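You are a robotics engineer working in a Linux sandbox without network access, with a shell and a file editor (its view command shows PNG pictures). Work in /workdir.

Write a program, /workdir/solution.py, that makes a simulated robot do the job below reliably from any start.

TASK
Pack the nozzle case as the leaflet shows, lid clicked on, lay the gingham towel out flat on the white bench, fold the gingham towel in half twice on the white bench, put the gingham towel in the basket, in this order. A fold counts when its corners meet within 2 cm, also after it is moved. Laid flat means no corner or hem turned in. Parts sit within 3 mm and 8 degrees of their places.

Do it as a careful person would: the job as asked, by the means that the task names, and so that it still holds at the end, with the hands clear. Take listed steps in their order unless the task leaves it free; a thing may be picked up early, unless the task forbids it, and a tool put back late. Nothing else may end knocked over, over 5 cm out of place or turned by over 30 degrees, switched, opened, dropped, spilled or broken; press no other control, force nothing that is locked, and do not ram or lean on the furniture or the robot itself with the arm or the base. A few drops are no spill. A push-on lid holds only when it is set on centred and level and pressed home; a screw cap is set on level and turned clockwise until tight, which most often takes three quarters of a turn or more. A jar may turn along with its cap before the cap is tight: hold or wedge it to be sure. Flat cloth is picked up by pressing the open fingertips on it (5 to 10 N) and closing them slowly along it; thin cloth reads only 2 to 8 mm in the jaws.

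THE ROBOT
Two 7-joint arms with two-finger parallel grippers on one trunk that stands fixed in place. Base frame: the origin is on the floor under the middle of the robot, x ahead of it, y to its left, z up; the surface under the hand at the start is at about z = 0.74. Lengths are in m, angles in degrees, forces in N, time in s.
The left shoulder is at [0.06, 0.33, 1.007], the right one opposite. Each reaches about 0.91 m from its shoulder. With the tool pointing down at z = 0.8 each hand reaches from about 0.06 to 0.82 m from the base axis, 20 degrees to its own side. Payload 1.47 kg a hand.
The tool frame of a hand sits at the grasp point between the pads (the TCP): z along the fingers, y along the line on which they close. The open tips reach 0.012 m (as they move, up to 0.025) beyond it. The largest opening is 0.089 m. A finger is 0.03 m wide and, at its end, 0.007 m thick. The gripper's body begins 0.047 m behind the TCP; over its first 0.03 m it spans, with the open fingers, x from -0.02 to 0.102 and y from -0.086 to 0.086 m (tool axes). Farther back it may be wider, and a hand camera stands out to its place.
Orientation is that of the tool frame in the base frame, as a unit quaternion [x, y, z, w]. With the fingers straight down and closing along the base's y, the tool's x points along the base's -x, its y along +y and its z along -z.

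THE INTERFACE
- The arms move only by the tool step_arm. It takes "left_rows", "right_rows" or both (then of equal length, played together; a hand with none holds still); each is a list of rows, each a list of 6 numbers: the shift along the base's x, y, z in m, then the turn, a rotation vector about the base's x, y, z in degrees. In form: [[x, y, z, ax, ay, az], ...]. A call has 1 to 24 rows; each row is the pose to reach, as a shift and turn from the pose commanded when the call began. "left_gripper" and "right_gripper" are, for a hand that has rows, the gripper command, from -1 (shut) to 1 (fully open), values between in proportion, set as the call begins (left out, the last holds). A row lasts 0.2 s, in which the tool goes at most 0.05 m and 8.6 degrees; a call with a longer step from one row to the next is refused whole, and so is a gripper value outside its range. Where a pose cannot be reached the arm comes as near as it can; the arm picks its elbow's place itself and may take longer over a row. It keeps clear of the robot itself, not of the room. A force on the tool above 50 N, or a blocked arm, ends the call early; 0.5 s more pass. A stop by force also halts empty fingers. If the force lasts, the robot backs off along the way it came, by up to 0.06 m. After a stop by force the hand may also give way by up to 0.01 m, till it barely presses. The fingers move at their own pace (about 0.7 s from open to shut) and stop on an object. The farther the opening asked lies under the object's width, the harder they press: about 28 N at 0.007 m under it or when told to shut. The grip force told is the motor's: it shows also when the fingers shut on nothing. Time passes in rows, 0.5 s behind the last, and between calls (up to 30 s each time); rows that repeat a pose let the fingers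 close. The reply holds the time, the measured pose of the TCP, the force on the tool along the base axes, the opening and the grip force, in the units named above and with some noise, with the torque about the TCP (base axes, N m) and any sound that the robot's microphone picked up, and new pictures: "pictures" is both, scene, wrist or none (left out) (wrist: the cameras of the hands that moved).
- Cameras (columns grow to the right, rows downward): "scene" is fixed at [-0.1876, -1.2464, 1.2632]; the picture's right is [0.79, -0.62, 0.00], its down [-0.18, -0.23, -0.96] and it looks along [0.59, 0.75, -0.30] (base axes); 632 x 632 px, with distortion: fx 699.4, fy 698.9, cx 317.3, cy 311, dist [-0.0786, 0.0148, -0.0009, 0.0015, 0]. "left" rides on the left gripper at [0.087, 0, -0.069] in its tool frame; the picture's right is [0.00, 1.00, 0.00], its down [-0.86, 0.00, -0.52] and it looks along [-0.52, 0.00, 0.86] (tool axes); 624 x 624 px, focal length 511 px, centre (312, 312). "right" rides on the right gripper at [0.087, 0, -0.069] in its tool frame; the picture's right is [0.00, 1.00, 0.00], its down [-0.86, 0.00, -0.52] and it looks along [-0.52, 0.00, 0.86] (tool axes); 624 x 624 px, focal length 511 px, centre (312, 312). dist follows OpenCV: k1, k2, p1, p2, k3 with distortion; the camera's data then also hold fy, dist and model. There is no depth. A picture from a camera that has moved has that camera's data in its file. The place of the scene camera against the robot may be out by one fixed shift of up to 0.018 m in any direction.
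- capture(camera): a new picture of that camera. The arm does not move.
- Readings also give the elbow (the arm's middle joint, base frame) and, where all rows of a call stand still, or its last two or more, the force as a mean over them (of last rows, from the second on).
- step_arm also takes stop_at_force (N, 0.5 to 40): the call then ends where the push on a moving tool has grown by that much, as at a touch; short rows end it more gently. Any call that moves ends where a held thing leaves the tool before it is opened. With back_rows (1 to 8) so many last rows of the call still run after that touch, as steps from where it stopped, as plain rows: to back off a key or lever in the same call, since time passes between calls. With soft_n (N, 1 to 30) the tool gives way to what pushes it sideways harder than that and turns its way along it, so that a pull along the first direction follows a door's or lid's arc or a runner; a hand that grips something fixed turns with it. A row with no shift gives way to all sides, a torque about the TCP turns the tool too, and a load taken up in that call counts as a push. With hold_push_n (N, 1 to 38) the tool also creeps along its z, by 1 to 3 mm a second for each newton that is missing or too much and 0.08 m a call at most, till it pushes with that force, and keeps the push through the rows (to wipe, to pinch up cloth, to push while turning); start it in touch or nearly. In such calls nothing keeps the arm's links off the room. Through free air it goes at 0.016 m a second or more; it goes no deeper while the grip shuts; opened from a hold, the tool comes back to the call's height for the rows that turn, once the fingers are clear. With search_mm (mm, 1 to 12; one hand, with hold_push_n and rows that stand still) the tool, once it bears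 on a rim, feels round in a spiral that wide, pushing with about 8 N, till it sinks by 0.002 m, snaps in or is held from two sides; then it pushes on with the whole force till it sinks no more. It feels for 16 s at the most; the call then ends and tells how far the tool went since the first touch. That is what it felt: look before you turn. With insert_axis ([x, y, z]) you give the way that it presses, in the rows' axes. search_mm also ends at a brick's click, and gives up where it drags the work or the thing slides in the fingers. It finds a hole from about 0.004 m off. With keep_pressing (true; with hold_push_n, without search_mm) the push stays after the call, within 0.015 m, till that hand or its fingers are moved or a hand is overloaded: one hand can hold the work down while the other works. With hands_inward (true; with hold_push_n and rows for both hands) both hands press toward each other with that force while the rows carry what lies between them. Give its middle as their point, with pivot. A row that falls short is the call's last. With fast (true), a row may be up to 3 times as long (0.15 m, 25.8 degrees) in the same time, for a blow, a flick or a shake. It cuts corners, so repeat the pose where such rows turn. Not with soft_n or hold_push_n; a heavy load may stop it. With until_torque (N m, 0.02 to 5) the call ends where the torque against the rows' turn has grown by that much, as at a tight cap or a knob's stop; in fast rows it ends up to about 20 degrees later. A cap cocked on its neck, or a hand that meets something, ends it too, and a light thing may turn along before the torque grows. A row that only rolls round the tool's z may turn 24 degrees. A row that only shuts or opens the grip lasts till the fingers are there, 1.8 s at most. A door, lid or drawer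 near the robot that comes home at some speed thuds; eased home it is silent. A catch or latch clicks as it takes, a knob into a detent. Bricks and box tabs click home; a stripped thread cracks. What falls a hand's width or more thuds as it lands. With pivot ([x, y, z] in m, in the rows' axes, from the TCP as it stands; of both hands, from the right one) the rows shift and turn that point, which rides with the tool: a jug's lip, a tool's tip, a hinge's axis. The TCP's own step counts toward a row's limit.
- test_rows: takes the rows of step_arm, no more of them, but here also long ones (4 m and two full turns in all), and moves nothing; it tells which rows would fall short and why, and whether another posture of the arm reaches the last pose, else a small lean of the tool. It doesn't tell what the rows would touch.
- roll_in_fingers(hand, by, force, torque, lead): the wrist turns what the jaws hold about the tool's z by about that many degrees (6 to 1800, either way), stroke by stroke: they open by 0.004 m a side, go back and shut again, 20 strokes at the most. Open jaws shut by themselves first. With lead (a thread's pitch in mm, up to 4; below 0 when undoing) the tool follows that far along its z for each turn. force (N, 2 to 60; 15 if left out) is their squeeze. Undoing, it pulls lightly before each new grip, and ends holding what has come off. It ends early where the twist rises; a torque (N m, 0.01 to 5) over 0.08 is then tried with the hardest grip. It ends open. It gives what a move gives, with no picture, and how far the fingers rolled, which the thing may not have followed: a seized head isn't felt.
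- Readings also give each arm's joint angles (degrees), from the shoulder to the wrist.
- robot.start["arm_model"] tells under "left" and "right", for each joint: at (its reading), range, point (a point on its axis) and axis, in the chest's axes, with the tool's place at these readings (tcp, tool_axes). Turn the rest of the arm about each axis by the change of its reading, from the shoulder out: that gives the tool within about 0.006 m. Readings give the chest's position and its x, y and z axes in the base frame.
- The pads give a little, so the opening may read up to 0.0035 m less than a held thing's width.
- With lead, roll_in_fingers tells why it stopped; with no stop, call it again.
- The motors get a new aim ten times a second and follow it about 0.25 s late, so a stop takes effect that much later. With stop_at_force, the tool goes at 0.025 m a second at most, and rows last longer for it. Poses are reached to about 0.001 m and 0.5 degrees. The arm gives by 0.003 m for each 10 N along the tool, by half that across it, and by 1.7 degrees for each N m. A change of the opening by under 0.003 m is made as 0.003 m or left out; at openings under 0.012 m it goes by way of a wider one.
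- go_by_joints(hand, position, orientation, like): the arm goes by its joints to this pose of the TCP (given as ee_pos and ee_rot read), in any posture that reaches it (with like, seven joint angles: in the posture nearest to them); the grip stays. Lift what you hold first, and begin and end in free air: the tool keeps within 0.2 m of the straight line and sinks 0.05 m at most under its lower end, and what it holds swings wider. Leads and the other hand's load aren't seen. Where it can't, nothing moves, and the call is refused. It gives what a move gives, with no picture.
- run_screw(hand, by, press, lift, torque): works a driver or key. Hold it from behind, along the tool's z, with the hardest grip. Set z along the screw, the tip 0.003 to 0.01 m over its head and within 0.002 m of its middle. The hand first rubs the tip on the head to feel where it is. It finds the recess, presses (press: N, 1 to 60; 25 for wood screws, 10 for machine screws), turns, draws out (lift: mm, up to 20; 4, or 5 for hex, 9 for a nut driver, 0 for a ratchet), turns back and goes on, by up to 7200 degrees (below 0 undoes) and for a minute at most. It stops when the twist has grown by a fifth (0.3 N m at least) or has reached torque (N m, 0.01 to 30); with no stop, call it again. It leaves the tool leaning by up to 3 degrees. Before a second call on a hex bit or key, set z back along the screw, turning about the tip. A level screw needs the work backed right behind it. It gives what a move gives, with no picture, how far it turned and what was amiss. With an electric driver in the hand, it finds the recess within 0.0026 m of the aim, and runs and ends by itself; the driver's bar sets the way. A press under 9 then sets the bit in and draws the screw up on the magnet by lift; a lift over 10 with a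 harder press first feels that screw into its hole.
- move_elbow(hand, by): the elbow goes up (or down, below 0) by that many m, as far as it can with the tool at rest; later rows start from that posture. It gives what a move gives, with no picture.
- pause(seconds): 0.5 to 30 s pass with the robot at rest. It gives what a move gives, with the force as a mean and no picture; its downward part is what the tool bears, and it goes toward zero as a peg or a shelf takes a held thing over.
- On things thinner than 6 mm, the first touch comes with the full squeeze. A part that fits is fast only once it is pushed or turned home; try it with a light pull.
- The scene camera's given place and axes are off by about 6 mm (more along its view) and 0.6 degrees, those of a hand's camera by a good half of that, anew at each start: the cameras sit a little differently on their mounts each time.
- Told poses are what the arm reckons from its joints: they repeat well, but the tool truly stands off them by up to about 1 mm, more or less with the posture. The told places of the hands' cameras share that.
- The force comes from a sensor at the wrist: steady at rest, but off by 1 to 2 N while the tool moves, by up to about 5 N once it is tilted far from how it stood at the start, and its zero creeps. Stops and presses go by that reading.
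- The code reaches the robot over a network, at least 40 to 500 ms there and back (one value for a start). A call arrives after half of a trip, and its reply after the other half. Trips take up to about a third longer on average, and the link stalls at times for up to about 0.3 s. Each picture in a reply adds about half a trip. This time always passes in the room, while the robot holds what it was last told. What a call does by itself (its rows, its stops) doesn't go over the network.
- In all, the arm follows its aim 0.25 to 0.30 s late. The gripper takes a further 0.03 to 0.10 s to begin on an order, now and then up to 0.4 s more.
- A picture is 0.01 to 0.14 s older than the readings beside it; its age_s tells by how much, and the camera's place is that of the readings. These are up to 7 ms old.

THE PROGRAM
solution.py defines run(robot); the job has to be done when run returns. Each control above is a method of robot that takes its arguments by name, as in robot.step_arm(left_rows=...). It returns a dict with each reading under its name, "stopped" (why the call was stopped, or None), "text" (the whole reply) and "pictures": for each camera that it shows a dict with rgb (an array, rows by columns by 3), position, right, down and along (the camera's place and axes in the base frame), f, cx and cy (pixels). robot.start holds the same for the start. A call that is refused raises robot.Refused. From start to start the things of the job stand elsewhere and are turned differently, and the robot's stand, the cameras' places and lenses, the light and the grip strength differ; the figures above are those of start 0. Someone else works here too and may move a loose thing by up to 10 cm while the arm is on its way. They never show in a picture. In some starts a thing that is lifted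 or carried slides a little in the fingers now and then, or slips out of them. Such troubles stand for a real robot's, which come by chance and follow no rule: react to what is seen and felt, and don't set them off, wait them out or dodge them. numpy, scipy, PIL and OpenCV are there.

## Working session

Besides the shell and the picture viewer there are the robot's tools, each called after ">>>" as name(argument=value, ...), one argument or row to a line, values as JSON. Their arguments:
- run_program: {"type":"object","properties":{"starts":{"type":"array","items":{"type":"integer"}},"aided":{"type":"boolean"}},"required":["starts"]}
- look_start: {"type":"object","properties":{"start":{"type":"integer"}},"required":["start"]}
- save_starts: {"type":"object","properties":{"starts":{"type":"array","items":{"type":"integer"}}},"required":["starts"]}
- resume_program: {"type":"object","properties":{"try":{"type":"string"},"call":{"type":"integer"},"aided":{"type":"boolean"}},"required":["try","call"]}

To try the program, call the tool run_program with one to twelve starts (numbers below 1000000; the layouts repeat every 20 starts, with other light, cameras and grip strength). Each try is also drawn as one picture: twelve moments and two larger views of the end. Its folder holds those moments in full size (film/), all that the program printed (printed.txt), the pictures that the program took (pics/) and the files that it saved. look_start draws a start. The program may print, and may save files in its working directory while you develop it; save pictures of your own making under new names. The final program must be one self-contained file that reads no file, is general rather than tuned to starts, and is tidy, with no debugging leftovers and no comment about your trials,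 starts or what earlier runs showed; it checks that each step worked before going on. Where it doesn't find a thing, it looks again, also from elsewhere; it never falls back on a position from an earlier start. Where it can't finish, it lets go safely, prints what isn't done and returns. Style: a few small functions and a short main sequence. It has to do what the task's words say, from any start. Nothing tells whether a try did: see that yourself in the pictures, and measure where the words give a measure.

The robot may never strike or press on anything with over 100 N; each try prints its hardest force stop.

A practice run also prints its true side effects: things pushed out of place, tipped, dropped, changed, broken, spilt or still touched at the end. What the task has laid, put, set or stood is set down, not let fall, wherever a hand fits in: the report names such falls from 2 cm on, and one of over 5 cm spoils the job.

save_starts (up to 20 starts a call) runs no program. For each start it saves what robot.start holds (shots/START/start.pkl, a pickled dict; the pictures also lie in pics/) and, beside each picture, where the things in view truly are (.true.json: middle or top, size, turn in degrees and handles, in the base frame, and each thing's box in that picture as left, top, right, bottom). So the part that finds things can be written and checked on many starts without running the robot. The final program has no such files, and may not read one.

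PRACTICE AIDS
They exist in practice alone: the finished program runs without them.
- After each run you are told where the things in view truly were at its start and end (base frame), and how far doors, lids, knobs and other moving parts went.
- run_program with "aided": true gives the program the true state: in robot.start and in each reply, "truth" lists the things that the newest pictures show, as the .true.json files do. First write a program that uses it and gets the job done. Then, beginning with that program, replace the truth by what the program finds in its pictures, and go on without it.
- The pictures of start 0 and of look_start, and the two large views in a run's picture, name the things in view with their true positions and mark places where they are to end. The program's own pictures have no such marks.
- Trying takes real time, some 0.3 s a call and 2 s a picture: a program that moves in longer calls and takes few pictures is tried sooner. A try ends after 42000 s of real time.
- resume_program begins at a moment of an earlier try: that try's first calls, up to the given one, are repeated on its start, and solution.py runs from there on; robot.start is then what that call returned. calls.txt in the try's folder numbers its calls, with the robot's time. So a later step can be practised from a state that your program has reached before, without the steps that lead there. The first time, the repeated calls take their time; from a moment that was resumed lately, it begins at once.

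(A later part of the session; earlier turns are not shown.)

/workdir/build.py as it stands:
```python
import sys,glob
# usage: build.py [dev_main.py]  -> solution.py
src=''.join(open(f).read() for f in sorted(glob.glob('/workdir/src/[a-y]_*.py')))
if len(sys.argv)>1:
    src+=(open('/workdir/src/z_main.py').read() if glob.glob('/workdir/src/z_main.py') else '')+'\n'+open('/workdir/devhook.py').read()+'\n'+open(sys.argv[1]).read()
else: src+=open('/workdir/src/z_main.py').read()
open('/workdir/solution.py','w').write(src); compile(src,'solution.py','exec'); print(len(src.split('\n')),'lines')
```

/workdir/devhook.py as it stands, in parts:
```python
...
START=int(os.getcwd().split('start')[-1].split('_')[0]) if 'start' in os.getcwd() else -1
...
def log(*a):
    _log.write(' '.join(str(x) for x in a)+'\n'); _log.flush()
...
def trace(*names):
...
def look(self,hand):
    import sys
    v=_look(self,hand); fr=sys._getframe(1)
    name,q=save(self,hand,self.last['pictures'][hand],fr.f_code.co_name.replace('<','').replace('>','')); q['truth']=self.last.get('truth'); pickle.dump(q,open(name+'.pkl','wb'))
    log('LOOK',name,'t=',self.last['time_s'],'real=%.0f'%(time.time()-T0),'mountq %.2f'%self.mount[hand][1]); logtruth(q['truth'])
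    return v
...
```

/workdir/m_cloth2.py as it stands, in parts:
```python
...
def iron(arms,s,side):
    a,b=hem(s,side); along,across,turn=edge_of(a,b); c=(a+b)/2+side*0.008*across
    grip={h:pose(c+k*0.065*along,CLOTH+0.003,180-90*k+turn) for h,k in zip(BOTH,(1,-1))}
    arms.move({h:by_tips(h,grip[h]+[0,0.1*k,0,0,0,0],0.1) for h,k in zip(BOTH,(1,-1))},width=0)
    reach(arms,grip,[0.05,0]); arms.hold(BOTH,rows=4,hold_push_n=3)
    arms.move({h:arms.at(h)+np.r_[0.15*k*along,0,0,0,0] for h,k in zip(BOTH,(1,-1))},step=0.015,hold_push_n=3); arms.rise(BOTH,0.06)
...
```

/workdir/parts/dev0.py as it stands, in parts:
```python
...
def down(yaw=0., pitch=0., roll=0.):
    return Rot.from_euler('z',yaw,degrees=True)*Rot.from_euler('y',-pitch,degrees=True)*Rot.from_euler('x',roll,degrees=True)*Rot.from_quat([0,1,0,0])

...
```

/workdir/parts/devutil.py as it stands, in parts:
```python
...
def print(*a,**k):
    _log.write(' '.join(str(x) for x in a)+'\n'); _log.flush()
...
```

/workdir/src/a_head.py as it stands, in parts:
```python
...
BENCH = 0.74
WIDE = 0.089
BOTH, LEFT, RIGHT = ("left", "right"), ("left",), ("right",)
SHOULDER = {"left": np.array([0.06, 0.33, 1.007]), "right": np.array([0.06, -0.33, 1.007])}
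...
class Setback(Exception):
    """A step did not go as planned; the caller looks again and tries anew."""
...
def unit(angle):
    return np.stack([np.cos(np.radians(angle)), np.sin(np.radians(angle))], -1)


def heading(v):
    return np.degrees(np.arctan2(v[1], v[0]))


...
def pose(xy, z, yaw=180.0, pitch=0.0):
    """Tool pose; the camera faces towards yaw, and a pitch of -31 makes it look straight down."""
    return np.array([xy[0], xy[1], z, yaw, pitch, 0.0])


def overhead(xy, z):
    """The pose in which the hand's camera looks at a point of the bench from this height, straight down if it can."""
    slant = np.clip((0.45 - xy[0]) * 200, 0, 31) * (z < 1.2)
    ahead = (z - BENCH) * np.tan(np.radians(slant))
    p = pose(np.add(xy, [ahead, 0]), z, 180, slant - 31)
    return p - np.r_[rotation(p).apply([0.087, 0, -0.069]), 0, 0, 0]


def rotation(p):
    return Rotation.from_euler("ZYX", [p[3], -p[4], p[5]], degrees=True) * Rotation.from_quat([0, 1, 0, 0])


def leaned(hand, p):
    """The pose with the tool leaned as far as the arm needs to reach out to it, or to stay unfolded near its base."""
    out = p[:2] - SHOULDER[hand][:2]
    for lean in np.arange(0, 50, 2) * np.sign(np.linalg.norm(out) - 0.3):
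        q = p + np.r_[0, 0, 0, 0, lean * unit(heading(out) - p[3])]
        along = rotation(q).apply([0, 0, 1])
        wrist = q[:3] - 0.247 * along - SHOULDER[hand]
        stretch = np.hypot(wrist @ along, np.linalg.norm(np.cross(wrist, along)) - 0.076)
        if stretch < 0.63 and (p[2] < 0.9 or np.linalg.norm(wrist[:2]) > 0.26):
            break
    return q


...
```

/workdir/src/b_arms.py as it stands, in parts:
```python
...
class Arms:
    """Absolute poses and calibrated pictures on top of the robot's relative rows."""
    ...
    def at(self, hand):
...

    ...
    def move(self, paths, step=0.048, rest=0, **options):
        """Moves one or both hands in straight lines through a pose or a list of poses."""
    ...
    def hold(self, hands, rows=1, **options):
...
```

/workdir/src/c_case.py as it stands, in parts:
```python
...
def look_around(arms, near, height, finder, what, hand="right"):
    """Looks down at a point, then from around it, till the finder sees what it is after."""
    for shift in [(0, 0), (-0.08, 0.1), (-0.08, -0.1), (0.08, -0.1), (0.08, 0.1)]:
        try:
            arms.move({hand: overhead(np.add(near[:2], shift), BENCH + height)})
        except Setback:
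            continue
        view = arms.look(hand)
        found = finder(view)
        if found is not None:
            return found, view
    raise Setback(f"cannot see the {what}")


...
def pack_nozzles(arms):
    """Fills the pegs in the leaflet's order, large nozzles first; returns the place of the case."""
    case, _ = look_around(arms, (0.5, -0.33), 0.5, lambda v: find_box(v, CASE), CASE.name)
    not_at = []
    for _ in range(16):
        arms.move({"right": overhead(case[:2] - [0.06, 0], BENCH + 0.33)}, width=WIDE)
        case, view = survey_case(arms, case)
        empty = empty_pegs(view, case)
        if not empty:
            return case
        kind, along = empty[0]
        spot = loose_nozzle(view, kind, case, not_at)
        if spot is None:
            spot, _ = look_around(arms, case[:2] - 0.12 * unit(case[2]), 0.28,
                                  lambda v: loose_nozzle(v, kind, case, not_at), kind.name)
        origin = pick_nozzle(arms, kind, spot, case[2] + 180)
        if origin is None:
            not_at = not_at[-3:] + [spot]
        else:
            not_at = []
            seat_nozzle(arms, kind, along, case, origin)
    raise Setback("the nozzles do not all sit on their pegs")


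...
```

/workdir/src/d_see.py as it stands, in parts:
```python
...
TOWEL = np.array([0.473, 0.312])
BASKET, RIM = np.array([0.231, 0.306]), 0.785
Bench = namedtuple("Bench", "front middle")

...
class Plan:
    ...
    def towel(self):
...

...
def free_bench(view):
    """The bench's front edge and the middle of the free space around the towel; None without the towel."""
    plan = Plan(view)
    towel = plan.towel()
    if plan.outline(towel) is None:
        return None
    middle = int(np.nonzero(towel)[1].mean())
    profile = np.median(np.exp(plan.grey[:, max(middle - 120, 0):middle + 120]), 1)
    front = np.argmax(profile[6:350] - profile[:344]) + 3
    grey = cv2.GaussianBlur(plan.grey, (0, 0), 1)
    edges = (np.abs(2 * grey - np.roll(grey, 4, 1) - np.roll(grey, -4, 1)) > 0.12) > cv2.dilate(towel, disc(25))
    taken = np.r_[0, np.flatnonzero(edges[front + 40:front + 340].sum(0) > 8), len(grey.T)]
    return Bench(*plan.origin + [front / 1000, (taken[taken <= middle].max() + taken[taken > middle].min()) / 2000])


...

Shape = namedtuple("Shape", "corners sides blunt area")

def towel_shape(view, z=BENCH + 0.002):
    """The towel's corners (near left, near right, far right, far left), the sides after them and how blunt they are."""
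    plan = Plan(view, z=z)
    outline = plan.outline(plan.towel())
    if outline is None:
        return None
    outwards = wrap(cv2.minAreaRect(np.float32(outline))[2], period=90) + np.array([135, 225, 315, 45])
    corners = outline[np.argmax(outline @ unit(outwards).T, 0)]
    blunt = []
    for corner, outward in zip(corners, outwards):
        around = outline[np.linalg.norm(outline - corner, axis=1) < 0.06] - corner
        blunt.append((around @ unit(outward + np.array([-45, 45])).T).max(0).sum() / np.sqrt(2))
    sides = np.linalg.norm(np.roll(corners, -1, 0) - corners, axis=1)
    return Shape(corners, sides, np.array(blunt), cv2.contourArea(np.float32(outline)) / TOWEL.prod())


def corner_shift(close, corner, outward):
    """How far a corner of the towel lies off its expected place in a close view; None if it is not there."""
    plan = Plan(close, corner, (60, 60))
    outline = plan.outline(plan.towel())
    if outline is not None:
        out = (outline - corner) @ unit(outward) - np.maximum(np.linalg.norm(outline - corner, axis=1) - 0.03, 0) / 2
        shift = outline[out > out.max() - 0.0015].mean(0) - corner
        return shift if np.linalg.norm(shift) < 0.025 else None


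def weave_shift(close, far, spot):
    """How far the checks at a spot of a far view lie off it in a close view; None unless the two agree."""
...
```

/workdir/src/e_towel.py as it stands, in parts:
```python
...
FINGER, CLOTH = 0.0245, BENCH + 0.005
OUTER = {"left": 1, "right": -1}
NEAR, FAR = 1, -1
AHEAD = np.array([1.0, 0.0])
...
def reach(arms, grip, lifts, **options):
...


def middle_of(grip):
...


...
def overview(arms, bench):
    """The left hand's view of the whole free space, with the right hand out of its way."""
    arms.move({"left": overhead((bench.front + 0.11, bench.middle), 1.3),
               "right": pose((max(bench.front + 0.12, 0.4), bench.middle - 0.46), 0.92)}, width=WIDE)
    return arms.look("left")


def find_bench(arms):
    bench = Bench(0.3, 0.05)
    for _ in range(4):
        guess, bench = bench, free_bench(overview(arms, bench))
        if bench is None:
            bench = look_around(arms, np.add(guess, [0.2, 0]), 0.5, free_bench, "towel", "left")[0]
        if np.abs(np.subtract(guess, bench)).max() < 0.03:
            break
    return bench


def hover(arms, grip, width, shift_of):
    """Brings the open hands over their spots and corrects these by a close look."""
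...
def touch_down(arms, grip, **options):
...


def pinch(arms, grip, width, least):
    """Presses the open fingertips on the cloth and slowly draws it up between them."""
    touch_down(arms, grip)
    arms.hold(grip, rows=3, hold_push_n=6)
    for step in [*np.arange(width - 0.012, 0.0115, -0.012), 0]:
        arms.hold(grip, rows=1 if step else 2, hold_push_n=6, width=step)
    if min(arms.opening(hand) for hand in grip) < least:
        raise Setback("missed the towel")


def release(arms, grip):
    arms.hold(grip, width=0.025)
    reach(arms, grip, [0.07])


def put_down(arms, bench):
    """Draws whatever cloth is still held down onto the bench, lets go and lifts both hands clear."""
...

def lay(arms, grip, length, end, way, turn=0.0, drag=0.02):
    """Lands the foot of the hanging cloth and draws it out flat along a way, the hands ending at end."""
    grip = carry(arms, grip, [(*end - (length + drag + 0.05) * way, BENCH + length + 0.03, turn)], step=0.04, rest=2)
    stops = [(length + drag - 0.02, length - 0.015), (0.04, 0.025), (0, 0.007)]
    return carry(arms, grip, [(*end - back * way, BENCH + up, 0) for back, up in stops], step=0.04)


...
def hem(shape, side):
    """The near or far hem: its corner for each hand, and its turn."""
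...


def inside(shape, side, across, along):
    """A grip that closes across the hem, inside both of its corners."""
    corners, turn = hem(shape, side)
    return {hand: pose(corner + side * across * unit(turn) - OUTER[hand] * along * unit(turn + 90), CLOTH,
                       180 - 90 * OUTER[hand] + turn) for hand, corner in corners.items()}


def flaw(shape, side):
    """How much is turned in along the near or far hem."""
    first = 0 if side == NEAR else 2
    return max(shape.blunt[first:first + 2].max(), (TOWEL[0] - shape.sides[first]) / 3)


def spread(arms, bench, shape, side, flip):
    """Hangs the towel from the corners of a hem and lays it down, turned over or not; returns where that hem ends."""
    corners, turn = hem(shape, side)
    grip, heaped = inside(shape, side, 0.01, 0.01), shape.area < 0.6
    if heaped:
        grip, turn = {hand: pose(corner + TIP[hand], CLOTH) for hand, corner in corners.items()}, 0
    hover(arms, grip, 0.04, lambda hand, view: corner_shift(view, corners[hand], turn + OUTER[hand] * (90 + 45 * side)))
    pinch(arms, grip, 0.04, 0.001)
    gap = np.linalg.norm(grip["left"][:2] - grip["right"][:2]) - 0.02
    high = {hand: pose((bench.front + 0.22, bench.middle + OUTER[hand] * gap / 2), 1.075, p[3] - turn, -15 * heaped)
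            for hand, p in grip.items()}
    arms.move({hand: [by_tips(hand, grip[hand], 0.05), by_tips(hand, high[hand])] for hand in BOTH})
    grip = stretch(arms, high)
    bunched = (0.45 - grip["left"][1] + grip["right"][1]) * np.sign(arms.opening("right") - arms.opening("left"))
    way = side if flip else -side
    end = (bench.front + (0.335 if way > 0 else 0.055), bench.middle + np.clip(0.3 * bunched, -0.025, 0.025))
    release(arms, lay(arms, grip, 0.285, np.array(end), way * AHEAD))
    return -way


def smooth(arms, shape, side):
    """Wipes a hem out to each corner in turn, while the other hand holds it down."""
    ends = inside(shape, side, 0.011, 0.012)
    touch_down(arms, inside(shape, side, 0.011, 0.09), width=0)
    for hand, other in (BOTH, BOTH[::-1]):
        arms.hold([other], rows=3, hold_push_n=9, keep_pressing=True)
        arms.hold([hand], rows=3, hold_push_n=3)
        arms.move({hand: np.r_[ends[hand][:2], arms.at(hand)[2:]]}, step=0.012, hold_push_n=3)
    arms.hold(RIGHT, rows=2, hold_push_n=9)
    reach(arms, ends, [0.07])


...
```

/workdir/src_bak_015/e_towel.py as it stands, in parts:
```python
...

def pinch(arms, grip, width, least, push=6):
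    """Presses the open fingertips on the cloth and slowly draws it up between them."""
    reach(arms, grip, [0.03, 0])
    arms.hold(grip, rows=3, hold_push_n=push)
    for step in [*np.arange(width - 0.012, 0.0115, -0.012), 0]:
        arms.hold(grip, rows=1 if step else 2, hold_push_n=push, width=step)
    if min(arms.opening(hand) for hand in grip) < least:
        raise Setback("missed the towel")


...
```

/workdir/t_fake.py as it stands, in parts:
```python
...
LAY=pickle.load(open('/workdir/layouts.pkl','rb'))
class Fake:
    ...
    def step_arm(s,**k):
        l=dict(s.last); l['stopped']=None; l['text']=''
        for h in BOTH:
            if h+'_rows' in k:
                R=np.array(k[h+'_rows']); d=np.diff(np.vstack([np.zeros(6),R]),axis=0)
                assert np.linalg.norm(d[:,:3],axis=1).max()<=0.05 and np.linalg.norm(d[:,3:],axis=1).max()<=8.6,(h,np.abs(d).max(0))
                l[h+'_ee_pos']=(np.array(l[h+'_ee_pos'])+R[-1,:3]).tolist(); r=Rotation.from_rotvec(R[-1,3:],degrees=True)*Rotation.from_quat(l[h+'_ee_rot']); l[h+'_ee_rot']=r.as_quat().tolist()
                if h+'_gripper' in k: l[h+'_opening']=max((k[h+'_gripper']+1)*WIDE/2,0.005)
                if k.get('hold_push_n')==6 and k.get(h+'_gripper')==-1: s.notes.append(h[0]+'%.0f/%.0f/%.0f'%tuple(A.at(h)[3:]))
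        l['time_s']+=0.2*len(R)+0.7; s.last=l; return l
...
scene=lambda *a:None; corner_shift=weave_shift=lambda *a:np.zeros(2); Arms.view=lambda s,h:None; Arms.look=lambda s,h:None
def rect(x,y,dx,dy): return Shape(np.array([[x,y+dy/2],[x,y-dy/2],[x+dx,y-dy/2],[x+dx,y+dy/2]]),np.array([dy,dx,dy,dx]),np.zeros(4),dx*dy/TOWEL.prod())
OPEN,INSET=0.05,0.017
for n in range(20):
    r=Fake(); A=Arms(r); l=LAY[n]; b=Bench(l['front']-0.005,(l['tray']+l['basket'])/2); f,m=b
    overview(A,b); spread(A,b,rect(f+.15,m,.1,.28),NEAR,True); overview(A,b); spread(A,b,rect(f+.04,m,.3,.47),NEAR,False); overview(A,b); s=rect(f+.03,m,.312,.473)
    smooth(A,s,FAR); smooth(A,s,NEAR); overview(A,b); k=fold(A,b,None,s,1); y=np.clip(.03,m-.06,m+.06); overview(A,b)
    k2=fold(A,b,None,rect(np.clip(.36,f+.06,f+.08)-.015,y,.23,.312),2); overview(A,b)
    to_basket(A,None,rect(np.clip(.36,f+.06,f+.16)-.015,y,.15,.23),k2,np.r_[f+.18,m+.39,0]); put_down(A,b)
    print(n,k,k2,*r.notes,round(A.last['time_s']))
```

View /workdir/v/a.png

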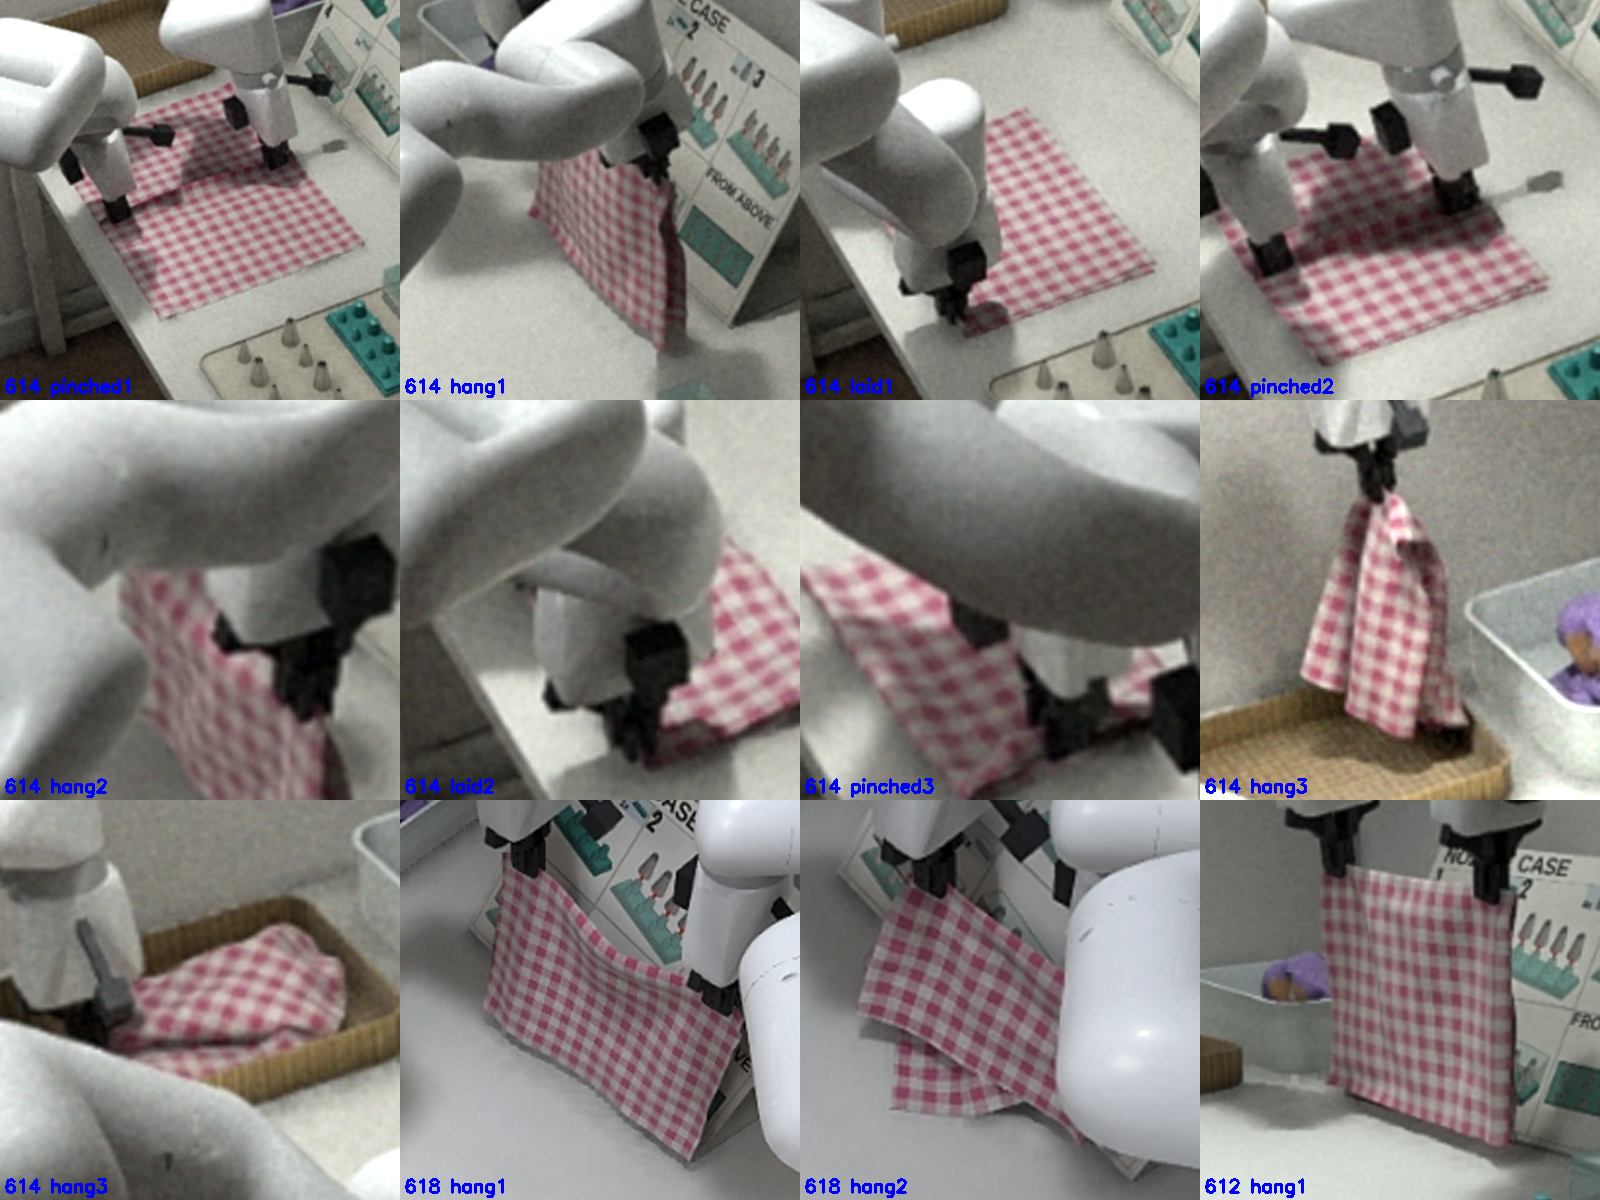

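```bash
cd /workdir && cp -r src src_bak_016 && python3 - <<'E'
import re
def sub(f,a,b):
    s=open(f).read(); assert s.count(a)==1,(f,a,s.count(a)); open(f,'w').write(s.replace(a,b))
f='src/a_head.py'
s=open(f).read()
a=s.index('def overhead'); b=s.index('def rotation')
s=s[:a]+s[b:]
s=s.replace('''def leaned(hand, p):
    """The pose with the tool leaned as far as the arm needs to reach out to it, or to stay unfolded near its base."""
    out = p[:2] - SHOULDER[hand][:2]
    for lean in np.arange(0, 50, 2) * np.sign(np.linalg.norm(out) - 0.3):
        q = p + np.r_[0, 0, 0, 0, lean * unit(heading(out) - p[3])]
        along = rotation(q).apply([0, 0, 1])
        wrist = q[:3] - 0.247 * along - SHOULDER[hand]
        stretch = np.hypot(wrist @ along, np.linalg.norm(np.cross(wrist, along)) - 0.076)
        if stretch < 0.63 and (p[2] < 0.9 or np.linalg.norm(wrist[:2]) > 0.26):
            break
    return q
''','''def strain(hand, p):
    """1 where a pose is too far out for the arm, -1 where it would fold the arm against its base, else 0."""
    along = rotation(p).apply([0, 0, 1])
    wrist = p[:3] - 0.247 * along - SHOULDER[hand]
    if np.hypot(wrist @ along, np.linalg.norm(np.cross(wrist, along)) - 0.076) > 0.63:
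        return 1
    return -int(p[2] > 0.9 and np.linalg.norm(wrist[:2]) < 0.26)


def leaned(hand, p):
    """The pose with the tool leaned as far as the arm needs to reach it."""
    way, out = strain(hand, p), heading(p[:2] - SHOULDER[hand][:2])
    for lean in range(0, 50, 2):
        q = p + np.r_[0, 0, 0, 0, way * lean * unit(out - p[3])]
        if strain(hand, q) * way <= 0:
            break
    return q


def overhead(hand, xy, z):
    """The pose in which the hand's camera looks at a point of the bench from this height, straight down if it can."""
    for slant in range(0, 32, 3):
        p = pose(np.add(xy, [(z - BENCH) * np.tan(np.radians(slant)), 0]), z, 180, slant - 31)
        p[:3] -= rotation(p).apply([0.087, 0, -0.069])
        if strain(hand, p) >= 0:
            break
    return p
''')
open(f,'w').write(s)
sub('src/c_case.py','overhead(np.add(near[:2], shift), BENCH + height)','overhead(hand, np.add(near[:2], shift), BENCH + height)')
sub('src/c_case.py','overhead(case[:2] - [0.06, 0], BENCH + 0.33)','overhead("right", case[:2] - [0.06, 0], BENCH + 0.33)')
f='src/d_see.py'
sub(f,'"front middle")','"front middle half")')
sub(f,'''    return Bench(*plan.origin + [front / 1000, (taken[taken <= middle].max() + taken[taken > middle].min()) / 2000])
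''','''    right, left = plan.origin[1] + np.array([taken[taken <= middle].max(), taken[taken > middle].min()]) / 1000
    return Bench(plan.origin[0] + front / 1000, (left + right) / 2, (left - right) / 2)
''')
sub(f,'''"""The bench's front edge and the middle of the free space around the towel; None without the towel."""''','''"""The bench's front edge, and the middle and half the width of the free space around the towel, or None."""''')
sub(f,'"corners sides blunt area")','"outline corners sides blunt area")')
sub(f,'return Shape(corners,','return Shape(outline, corners,')
sub(f,'''def corner_shift(''','''def middle_line(shape):
    """The near and far ends of the line half way between the towel's left and right sides."""
    near, far = shape.corners[:2].mean(0), shape.corners[2:].mean(0)
    axes, length = unit(heading(far - near) + np.array([0, 90])), np.linalg.norm(far - near)
    local = (shape.outline - near) @ axes.T
    local = local[np.abs(local[:, 0] / length - 0.5) < 0.4]
    line = np.mean([np.polyfit(*local[local[:, 1] * side > 0].T, 1) for side in (-1, 1)], 0)
    return [near + np.array([along, np.polyval(line, along)]) @ axes for along in (0, length)]


def corner_shift(''')
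f='src/e_towel.py'
sub(f,'overhead((bench.front + 0.11, bench.middle), 1.3)','overhead("left", (bench.front + 0.11, bench.middle), 1.3)')
sub(f,'Bench(0.3, 0.05)','Bench(0.3, 0.05, 0.25)')
sub(f,'np.add(guess, [0.2, 0])','np.add(guess[:2], [0.2, 0])')
sub(f,'np.subtract(guess, bench)).max()','np.subtract(guess, bench)[:2]).max()')
s=open(f).read()
a=s.index('def inside'); b=s.index('def flaw')
s=s[:a]+'''def inside(bench, shape, side, across, along):
    """A grip that closes across the hem, inside both of its corners and clear of what stands beside them."""
    corners, turn = hem(shape, side)
    grip = {}
    for hand, corner in corners.items():
        inset = max(along, OUTER[hand] * (corner[1] - bench.middle) - bench.half + 0.018)
        spot = corner + side * across * unit(turn) - OUTER[hand] * inset * unit(turn + 90)
        grip[hand] = pose(spot, CLOTH, 180 - 90 * OUTER[hand] + turn)
    return grip


'''+s[b:]
s=s.replace('inside(shape, side, 0.01, 0.01)','inside(bench, shape, side, 0.01, 0.01)').replace('np.clip(0.3 * bunched, -0.025, 0.025)','np.clip(0.42 * bunched, -0.033, 0.033)')
a=s.index('def smooth')
s=s[:a]+'''def iron(arms, bench, shape, side):
    """Strokes the corners of a hem outwards, just over the cloth, and presses them flat."""
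    ends = inside(bench, shape, side, 0.0, 0.009)
    touch_down(arms, inside(bench, shape, side, 0.06, 0.03), width=0)
    reach(arms, ends, [-0.001], step=0.015)
    arms.hold(BOTH, rows=4, hold_push_n=8)
    reach(arms, ends, [0.07])


def fold(arms, bench, view, shape, layers, side):
    """Lifts the towel along its middle from near to far, so that its halves hang together, and lays them down."""
    near, far = middle_line(shape)
    turn, width = heading(far - near), V['width'][layers - 1]
    spots = far - 0.03 * unit(turn), near + (0.03, 0.018)[layers - 1] * unit(turn)
    grip = {hand: pose(spot, CLOTH, 180 + turn) for hand, spot in zip(BOTH[::side], spots)}
    reach(arms, {hand: p + [0, 0.12 * OUTER[hand], 0, 0, 0, 0] for hand, p in grip.items()}, [0.13], width=width)
    hover(arms, grip, width, lambda hand, close: weave_shift(close, view, grip[hand][:2]))
    pinch(arms, grip, width, 0.001, V['push'][layers - 1])
    length, here = TOWEL[layers - 1] / 2 - width / 2 + 0.002, middle_of(grip)
    end = np.array([np.clip(0.36, bench.front + 0.06, bench.front + 0.08),
                    np.clip(0.03 + 0.04 * side, bench.middle - 0.07, bench.middle + 0.07)])
    grip = carry(arms, grip, [(*here, CLOTH + 0.02, 0), (*here, BENCH + length + 0.035, 0),
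                              (bench.front + 0.22, end[1], BENCH + length + 0.035, 90 * side - turn)], step=0.035)
    grip = lay(arms, grip, length, end, -AHEAD, drag=(0.05, V['drag'])[layers - 1], height=0.004 + 0.003 * layers)
    release(arms, grip)
    reach(arms, {hand: p + [0, 0.1 * OUTER[hand], 0, 0, 0, 0] for hand, p in grip.items()}, [0.12])


def to_basket(arms, view, shape, side, basket):
    """Takes the folded towel by its left or right end and draws it into the basket."""
    near, far = shape.corners[[0, 3] if side > 0 else [1, 2]]
    turn, (width, inset, share, push) = heading(far - near), V['carry']
    inward = -side * unit(turn + 90)
    grip = {"left": pose(near + share * (far - near) + inset * inward, CLOTH + 0.004, 180 + turn)}
    hover(arms, grip, width, lambda hand, close: weave_shift(close, view, grip[hand][:2]))
    pinch(arms, grip, width, 0.001, push)
    here, along = middle_of(grip), unit(basket[2])
    centre = basket[:2] + side * (share - 0.5) * 0.15 * unit(basket[2] + 90)
    grip = carry(arms, grip, [(*here, CLOTH + 0.03, 0), (*here + 0.06 * inward, BENCH + 0.2, 0), (*here + 0.06 * inward, 1.03, 0),
                              (*centre + 0.085 * along, 1.03, basket[2] + 90 * side - turn)], step=0.035, rest=2)
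    stops = [(0.09, 0.985), (0.125, 0.97), (0.085, 0.935), (-0.06, 0.778), (-0.095, 0.76)]
    release(arms, carry(arms, grip, [(*centre + ahead * along, z, 0) for ahead, z in stops], step=0.03))


'''
s=s.replace('def pinch(arms, grip, width, least):','def pinch(arms, grip, width, least, push=6):').replace('rows=3, hold_push_n=6)','rows=3, hold_push_n=push)').replace('hold_push_n=6, width=step','hold_push_n=push, width=step')
s=s.replace('turn=0.0, drag=0.02):','turn=0.0, drag=0.02, height=0.007):').replace('(0.04, 0.025), (0, 0.007)]','(0.04, height + 0.018), (0, height)]')
s=s.replace('def release(arms, grip):\n    arms.hold(grip, width=0.025)','def release(arms, grip):\n    arms.hold(grip, width=0.028)')
open(f,'w').write(s)
E
cat > m_c4.py <<'E'
trace('free_bench','find_basket','weave_shift','corner_shift')
def state(arms,bench,tag):
    view=overview(arms,bench); s=towel_shape(view)
    log('STATE',tag,np.round(s.sides*1000).astype(int).tolist(),np.round(s.blunt*1000).astype(int).tolist(),'%.3f'%s.area); return view,s
def after(name,tag):
    f=globals()[name]
    def g(arms,*a,**k):
        r=f(arms,*a,**k)
        if name=='stretch': log('GAP %.0f'%((r['left'][1]-r['right'][1])*1000))
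        if STAGE[0]: scene(arms,tag+STAGE[0])
        return r
    globals()[name]=g
STAGE=['']; after('pinch','pinched'); after('lay','laid'); after('stretch','')
_carry=carry
def carry(arms,grip,stops,**o):
    r=_carry(arms,grip,stops,**o)
    if STAGE[0] and (o.get('rest') or STAGE[0]=='3'): scene(arms,'hang'+STAGE[0])
    return r
def is_flat(s): return max(flaw(s,NEAR),flaw(s,FAR))<0.014 and s.sides[[1,3]].min()>0.295 and s.area>0.97
def flatten(arms,bench):
    held,ready,smoothed,tag=FAR,False,False,'start'
    for k in range(6):
        view,s=state(arms,bench,tag)
        if smoothed and is_flat(s): return view,s,held
        try:
            if ready and s.area>0.95:
                ready,smoothed,tag=False,True,'wiped'; iron(arms,bench,s,-held); iron(arms,bench,s,held)
            else:
                flip=s.area<0.6 or flaw(s,-held)>max(0.02,flaw(s,held)); side=NEAR if s.area<0.6 else held if flip else -held
                tag=f'spread{"nf"[int(flip)]}{side}'; ready,smoothed=False,False
                held=spread(arms,bench,s,side,flip); ready=not flip
        except Setback as e:
            log('MISS',e); put_down(arms,bench); tag='spreadmiss'
    raise Setback('not flat')
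ORDER=[706,707,718,713,714,712,716,704,710,702,705,700]
v=ORDER.index(START) if START in ORDER else 0
V=dict(width=[(0.045,0.045),(0.045,0.065),(0.04,0.05)][v%3],push=[(6,6),(6,10)][v//3%2],drag=[0.05,0.09][v%2],
       carry=[(0.07,0.031,0.5,6),(0.05,0.017,0.5,10),(0.07,0.031,0.65,10),(0.06,0.024,0.5,6)][v%4],same=v in(2,7,9))
def body(arms):
    log('VAR',V)
    bench=find_bench(arms); log('BENCH',bench); f,m,_=bench
    view,s,held=flatten(arms,bench)
    far=middle_line(s)[1]; side=1 if far[1]<0.6*(far[0]-0.5) else -1; log('VAR side',side)
    STAGE[0]='1'; fold(arms,bench,view,s,1,side); view,s=state(arms,bench,'fold1')
    if not V['same']: side=-side*held
    STAGE[0]='2'; log('VAR side',side); fold(arms,bench,view,s,2,side)
    B=look_around(arms,(f+0.17,m+0.39),0.52,find_basket,'basket','left')[0]; view,s=state(arms,bench,'fold2')
    STAGE[0]='3'; to_basket(arms,view,s,side,B)
    arms.move({'left':overhead('left',B[:2]-[0.03,0],1.15)},width=WIDE); arms.look('left'); log('STATE basket')
def run(robot):
    arms=Arms(robot); log(arms.mount)
    try: body(arms); print('done',arms.last['time_s'])
    except Setback as e:
        log('SETBACK',e); print('setback',str(e)[:80]); scene(arms,'setback')
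E
python3 build.py m_c4.py && python3 - <<'E'
s=open('/workdir/t_fake.py').read()
a=s.index('def rect')
s=s[:a]+'''def rect(x,y,dx,dy):
    c=np.array([[x,y+dy/2],[x,y-dy/2],[x+dx,y-dy/2],[x+dx,y+dy/2]])
    return Shape(np.vstack([np.linspace(c[k-1],c[k],50) for k in range(4)]),c,np.array([dy,dx,dy,dx]),np.zeros(4),dx*dy/TOWEL.prod())
for n in range(20):
    r=Fake(); A=Arms(r); l=LAY[n]; b=Bench(l['front']-0.005,(l['tray']+l['basket'])/2,abs(l['tray']-l['basket'])/2); f,m,h=b
    overview(A,b); o=A.at('left'); spread(A,b,rect(f+.15,m,.1,.28),NEAR,True); overview(A,b); spread(A,b,rect(f+.04,m,.3,.47),NEAR,False); overview(A,b); s=rect(f+.03,m,.312,.473)
    iron(A,b,s,FAR); iron(A,b,s,NEAR); overview(A,b); k=1 if m<0.6*(f+.34-0.5) else -1; fold(A,b,None,s,1,k); y=np.clip(.03+.04*k,m-.07,m+.07); overview(A,b)
    fold(A,b,None,rect(np.clip(.36,f+.06,f+.08)-.015,y,.23,.312),2,-k); overview(A,b); y=np.clip(.03-.04*k,m-.07,m+.07)
    to_basket(A,None,rect(np.clip(.36,f+.06,f+.08)-.015,y,.15,.23),-k,np.r_[f+.18,m+.39,0]); put_down(A,b)
    print(n,'%.2f %.2f %.3f'%b,'ov%.0f/%.0f'%tuple(o[4:]),k,*r.notes,round(A.last['time_s']))
'''
s=s.replace("k.get('hold_push_n')==6 and","k.get('hold_push_n') in (6,10) and")
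open('/workdir/t_fake.py','w').write(s)
E
python3 t_fake.py
```

```text
898 lines
0 0.25 0.07 0.278 ov-31/0 -1 l180/-0/0 r180/-0/0 l90/-0/-0 r270/-0/0 l180/-0/0 r180/-0/0 l180/-0/-0 r180/-0/0 l180/-0/0 174
1 0.30 0.05 0.290 ov-31/0 1 l180/-0/0 r180/-0/0 l90/-0/-0 r270/-0/0 l180/-0/0 r180/-0/0 l180/-0/-0 r180/-0/0 l180/-0/0 175
2 0.30 0.00 0.252 ov-31/0 1 l180/-0/0 r180/-0/0 l90/-0/-0 r270/-0/-0 l180/-0/0 r180/-0/0 l180/-0/0 r180/-0/0 l180/-0/0 174
3 0.25 0.00 0.285 ov-31/0 1 l180/-0/0 r180/-0/0 l90/0/-0 r270/-0/0 l180/-0/0 r180/-0/0 l180/-0/0 r180/-0/0 l180/-0/0 174
4 0.25 -0.05 0.278 ov-31/0 1 l180/-0/0 r180/-0/0 l90/-0/0 r270/-0/0 l180/-0/-0 r180/-0/0 l180/-0/0 r180/-0/0 l180/-0/0 174
5 0.30 -0.01 0.275 ov-31/0 1 l180/-0/0 r180/-0/0 l90/0/0 r270/-0/0 l180/-0/0 r180/-0/0 l180/-0/0 r180/-0/0 l180/-0/0 174
6 0.25 0.17 0.273 ov-22/0 -1 l180/-0/0 r180/-0/0 l90/-0/0 r270/-0/0 l180/-0/0 r180/-1/-1 l180/-0/0 r180/-0/0 l180/-0/-0 174
7 0.25 0.12 0.250 ov-28/0 -1 l180/-0/0 r180/-0/0 l90/-0/0 r270/-0/0 l180/-0/0 r180/-0/0 l180/-0/0 r180/-0/0 l180/-0/0 174
8 0.25 0.09 0.271 ov-31/0 -1 l180/-0/0 r180/-0/0 l90/0/0 r270/-0/0 l180/-0/0 r180/-0/0 l180/-0/-0 r180/-0/0 l180/-0/-0 174
9 0.30 0.00 0.270 ov-31/0 1 l180/-0/0 r180/-0/0 l90/-0/0 r270/-0/0 l180/-0/0 r180/-0/0 l180/-0/-0 r180/-0/0 l180/-0/0 174
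10 0.30 0.07 0.246 ov-31/0 1 l180/-0/0 r180/-0/0 l90/-0/0 r270/-0/0 l180/-0/0 r180/-0/0 l180/-0/-0 r180/-0/0 l180/-0/0 175
11 0.25 0.06 0.249 ov-31/0 -1 l180/-0/0 r180/-0/0 l90/-0/0 r270/-0/0 l180/-0/0 r180/-0/0 l180/-0/-0 r180/-0/0 l180/-0/0 174
12 0.35 0.01 0.257 ov-31/0 1 l180/-0/0 r180/-0/0 l90/-0/0 r270/-0/0 l180/-0/0 r180/-0/-0 l180/-0/0 r180/-0/0 l180/-0/-0 174
13 0.20 -0.01 0.265 ov-31/0 1 l180/-0/0 r180/-0/0 l90/-0/0 r270/-0/0 l180/-0/0 r180/-0/0 l180/-0/-0 r180/-0/0 l180/-0/0 174
14 0.40 0.09 0.280 ov-31/0 1 l180/-0/0 r180/-0/0 l90/-0/0 r270/-0/0 l180/-0/0 r180/-0/0 l180/-0/0 r180/-2/-1 l180/-0/0 175
15 0.25 0.09 0.278 ov-31/0 -1 l180/-0/0 r180/-0/0 l90/0/-0 r270/-0/0 l180/-0/0 r180/-0/0 l180/-0/0 r180/-0/0 l180/-0/0 174
16 0.35 -0.04 0.248 ov-31/0 1 l180/-0/0 r180/-0/0 l90/-0/0 r270/-0/0 l180/-2/1 r180/-0/-0 l180/-0/-0 r180/-0/0 l180/-0/-0 174
17 0.30 0.08 0.252 ov-31/0 1 l180/-0/0 r180/-0/0 l90/-0/0 r270/-0/0 l180/-0/0 r180/-0/0 l180/-0/-0 r180/-0/0 l180/-0/0 175
18 0.20 0.13 0.275 ov-22/0 -1 l180/-0/0 r180/-0/0 l90/-0/0 r270/-0/0 l180/-0/0 r180/-0/0 l180/-0/0 r180/-0/0 l180/-0/0 173
19 0.25 0.10 0.284 ov-31/0 -1 l180/-0/0 r180/-0/0 l90/-0/-0 r270/-0/0 l180/-0/0 r180/-0/0 l180/-0/-0 r180/-0/0 l180/-0/0 174
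```

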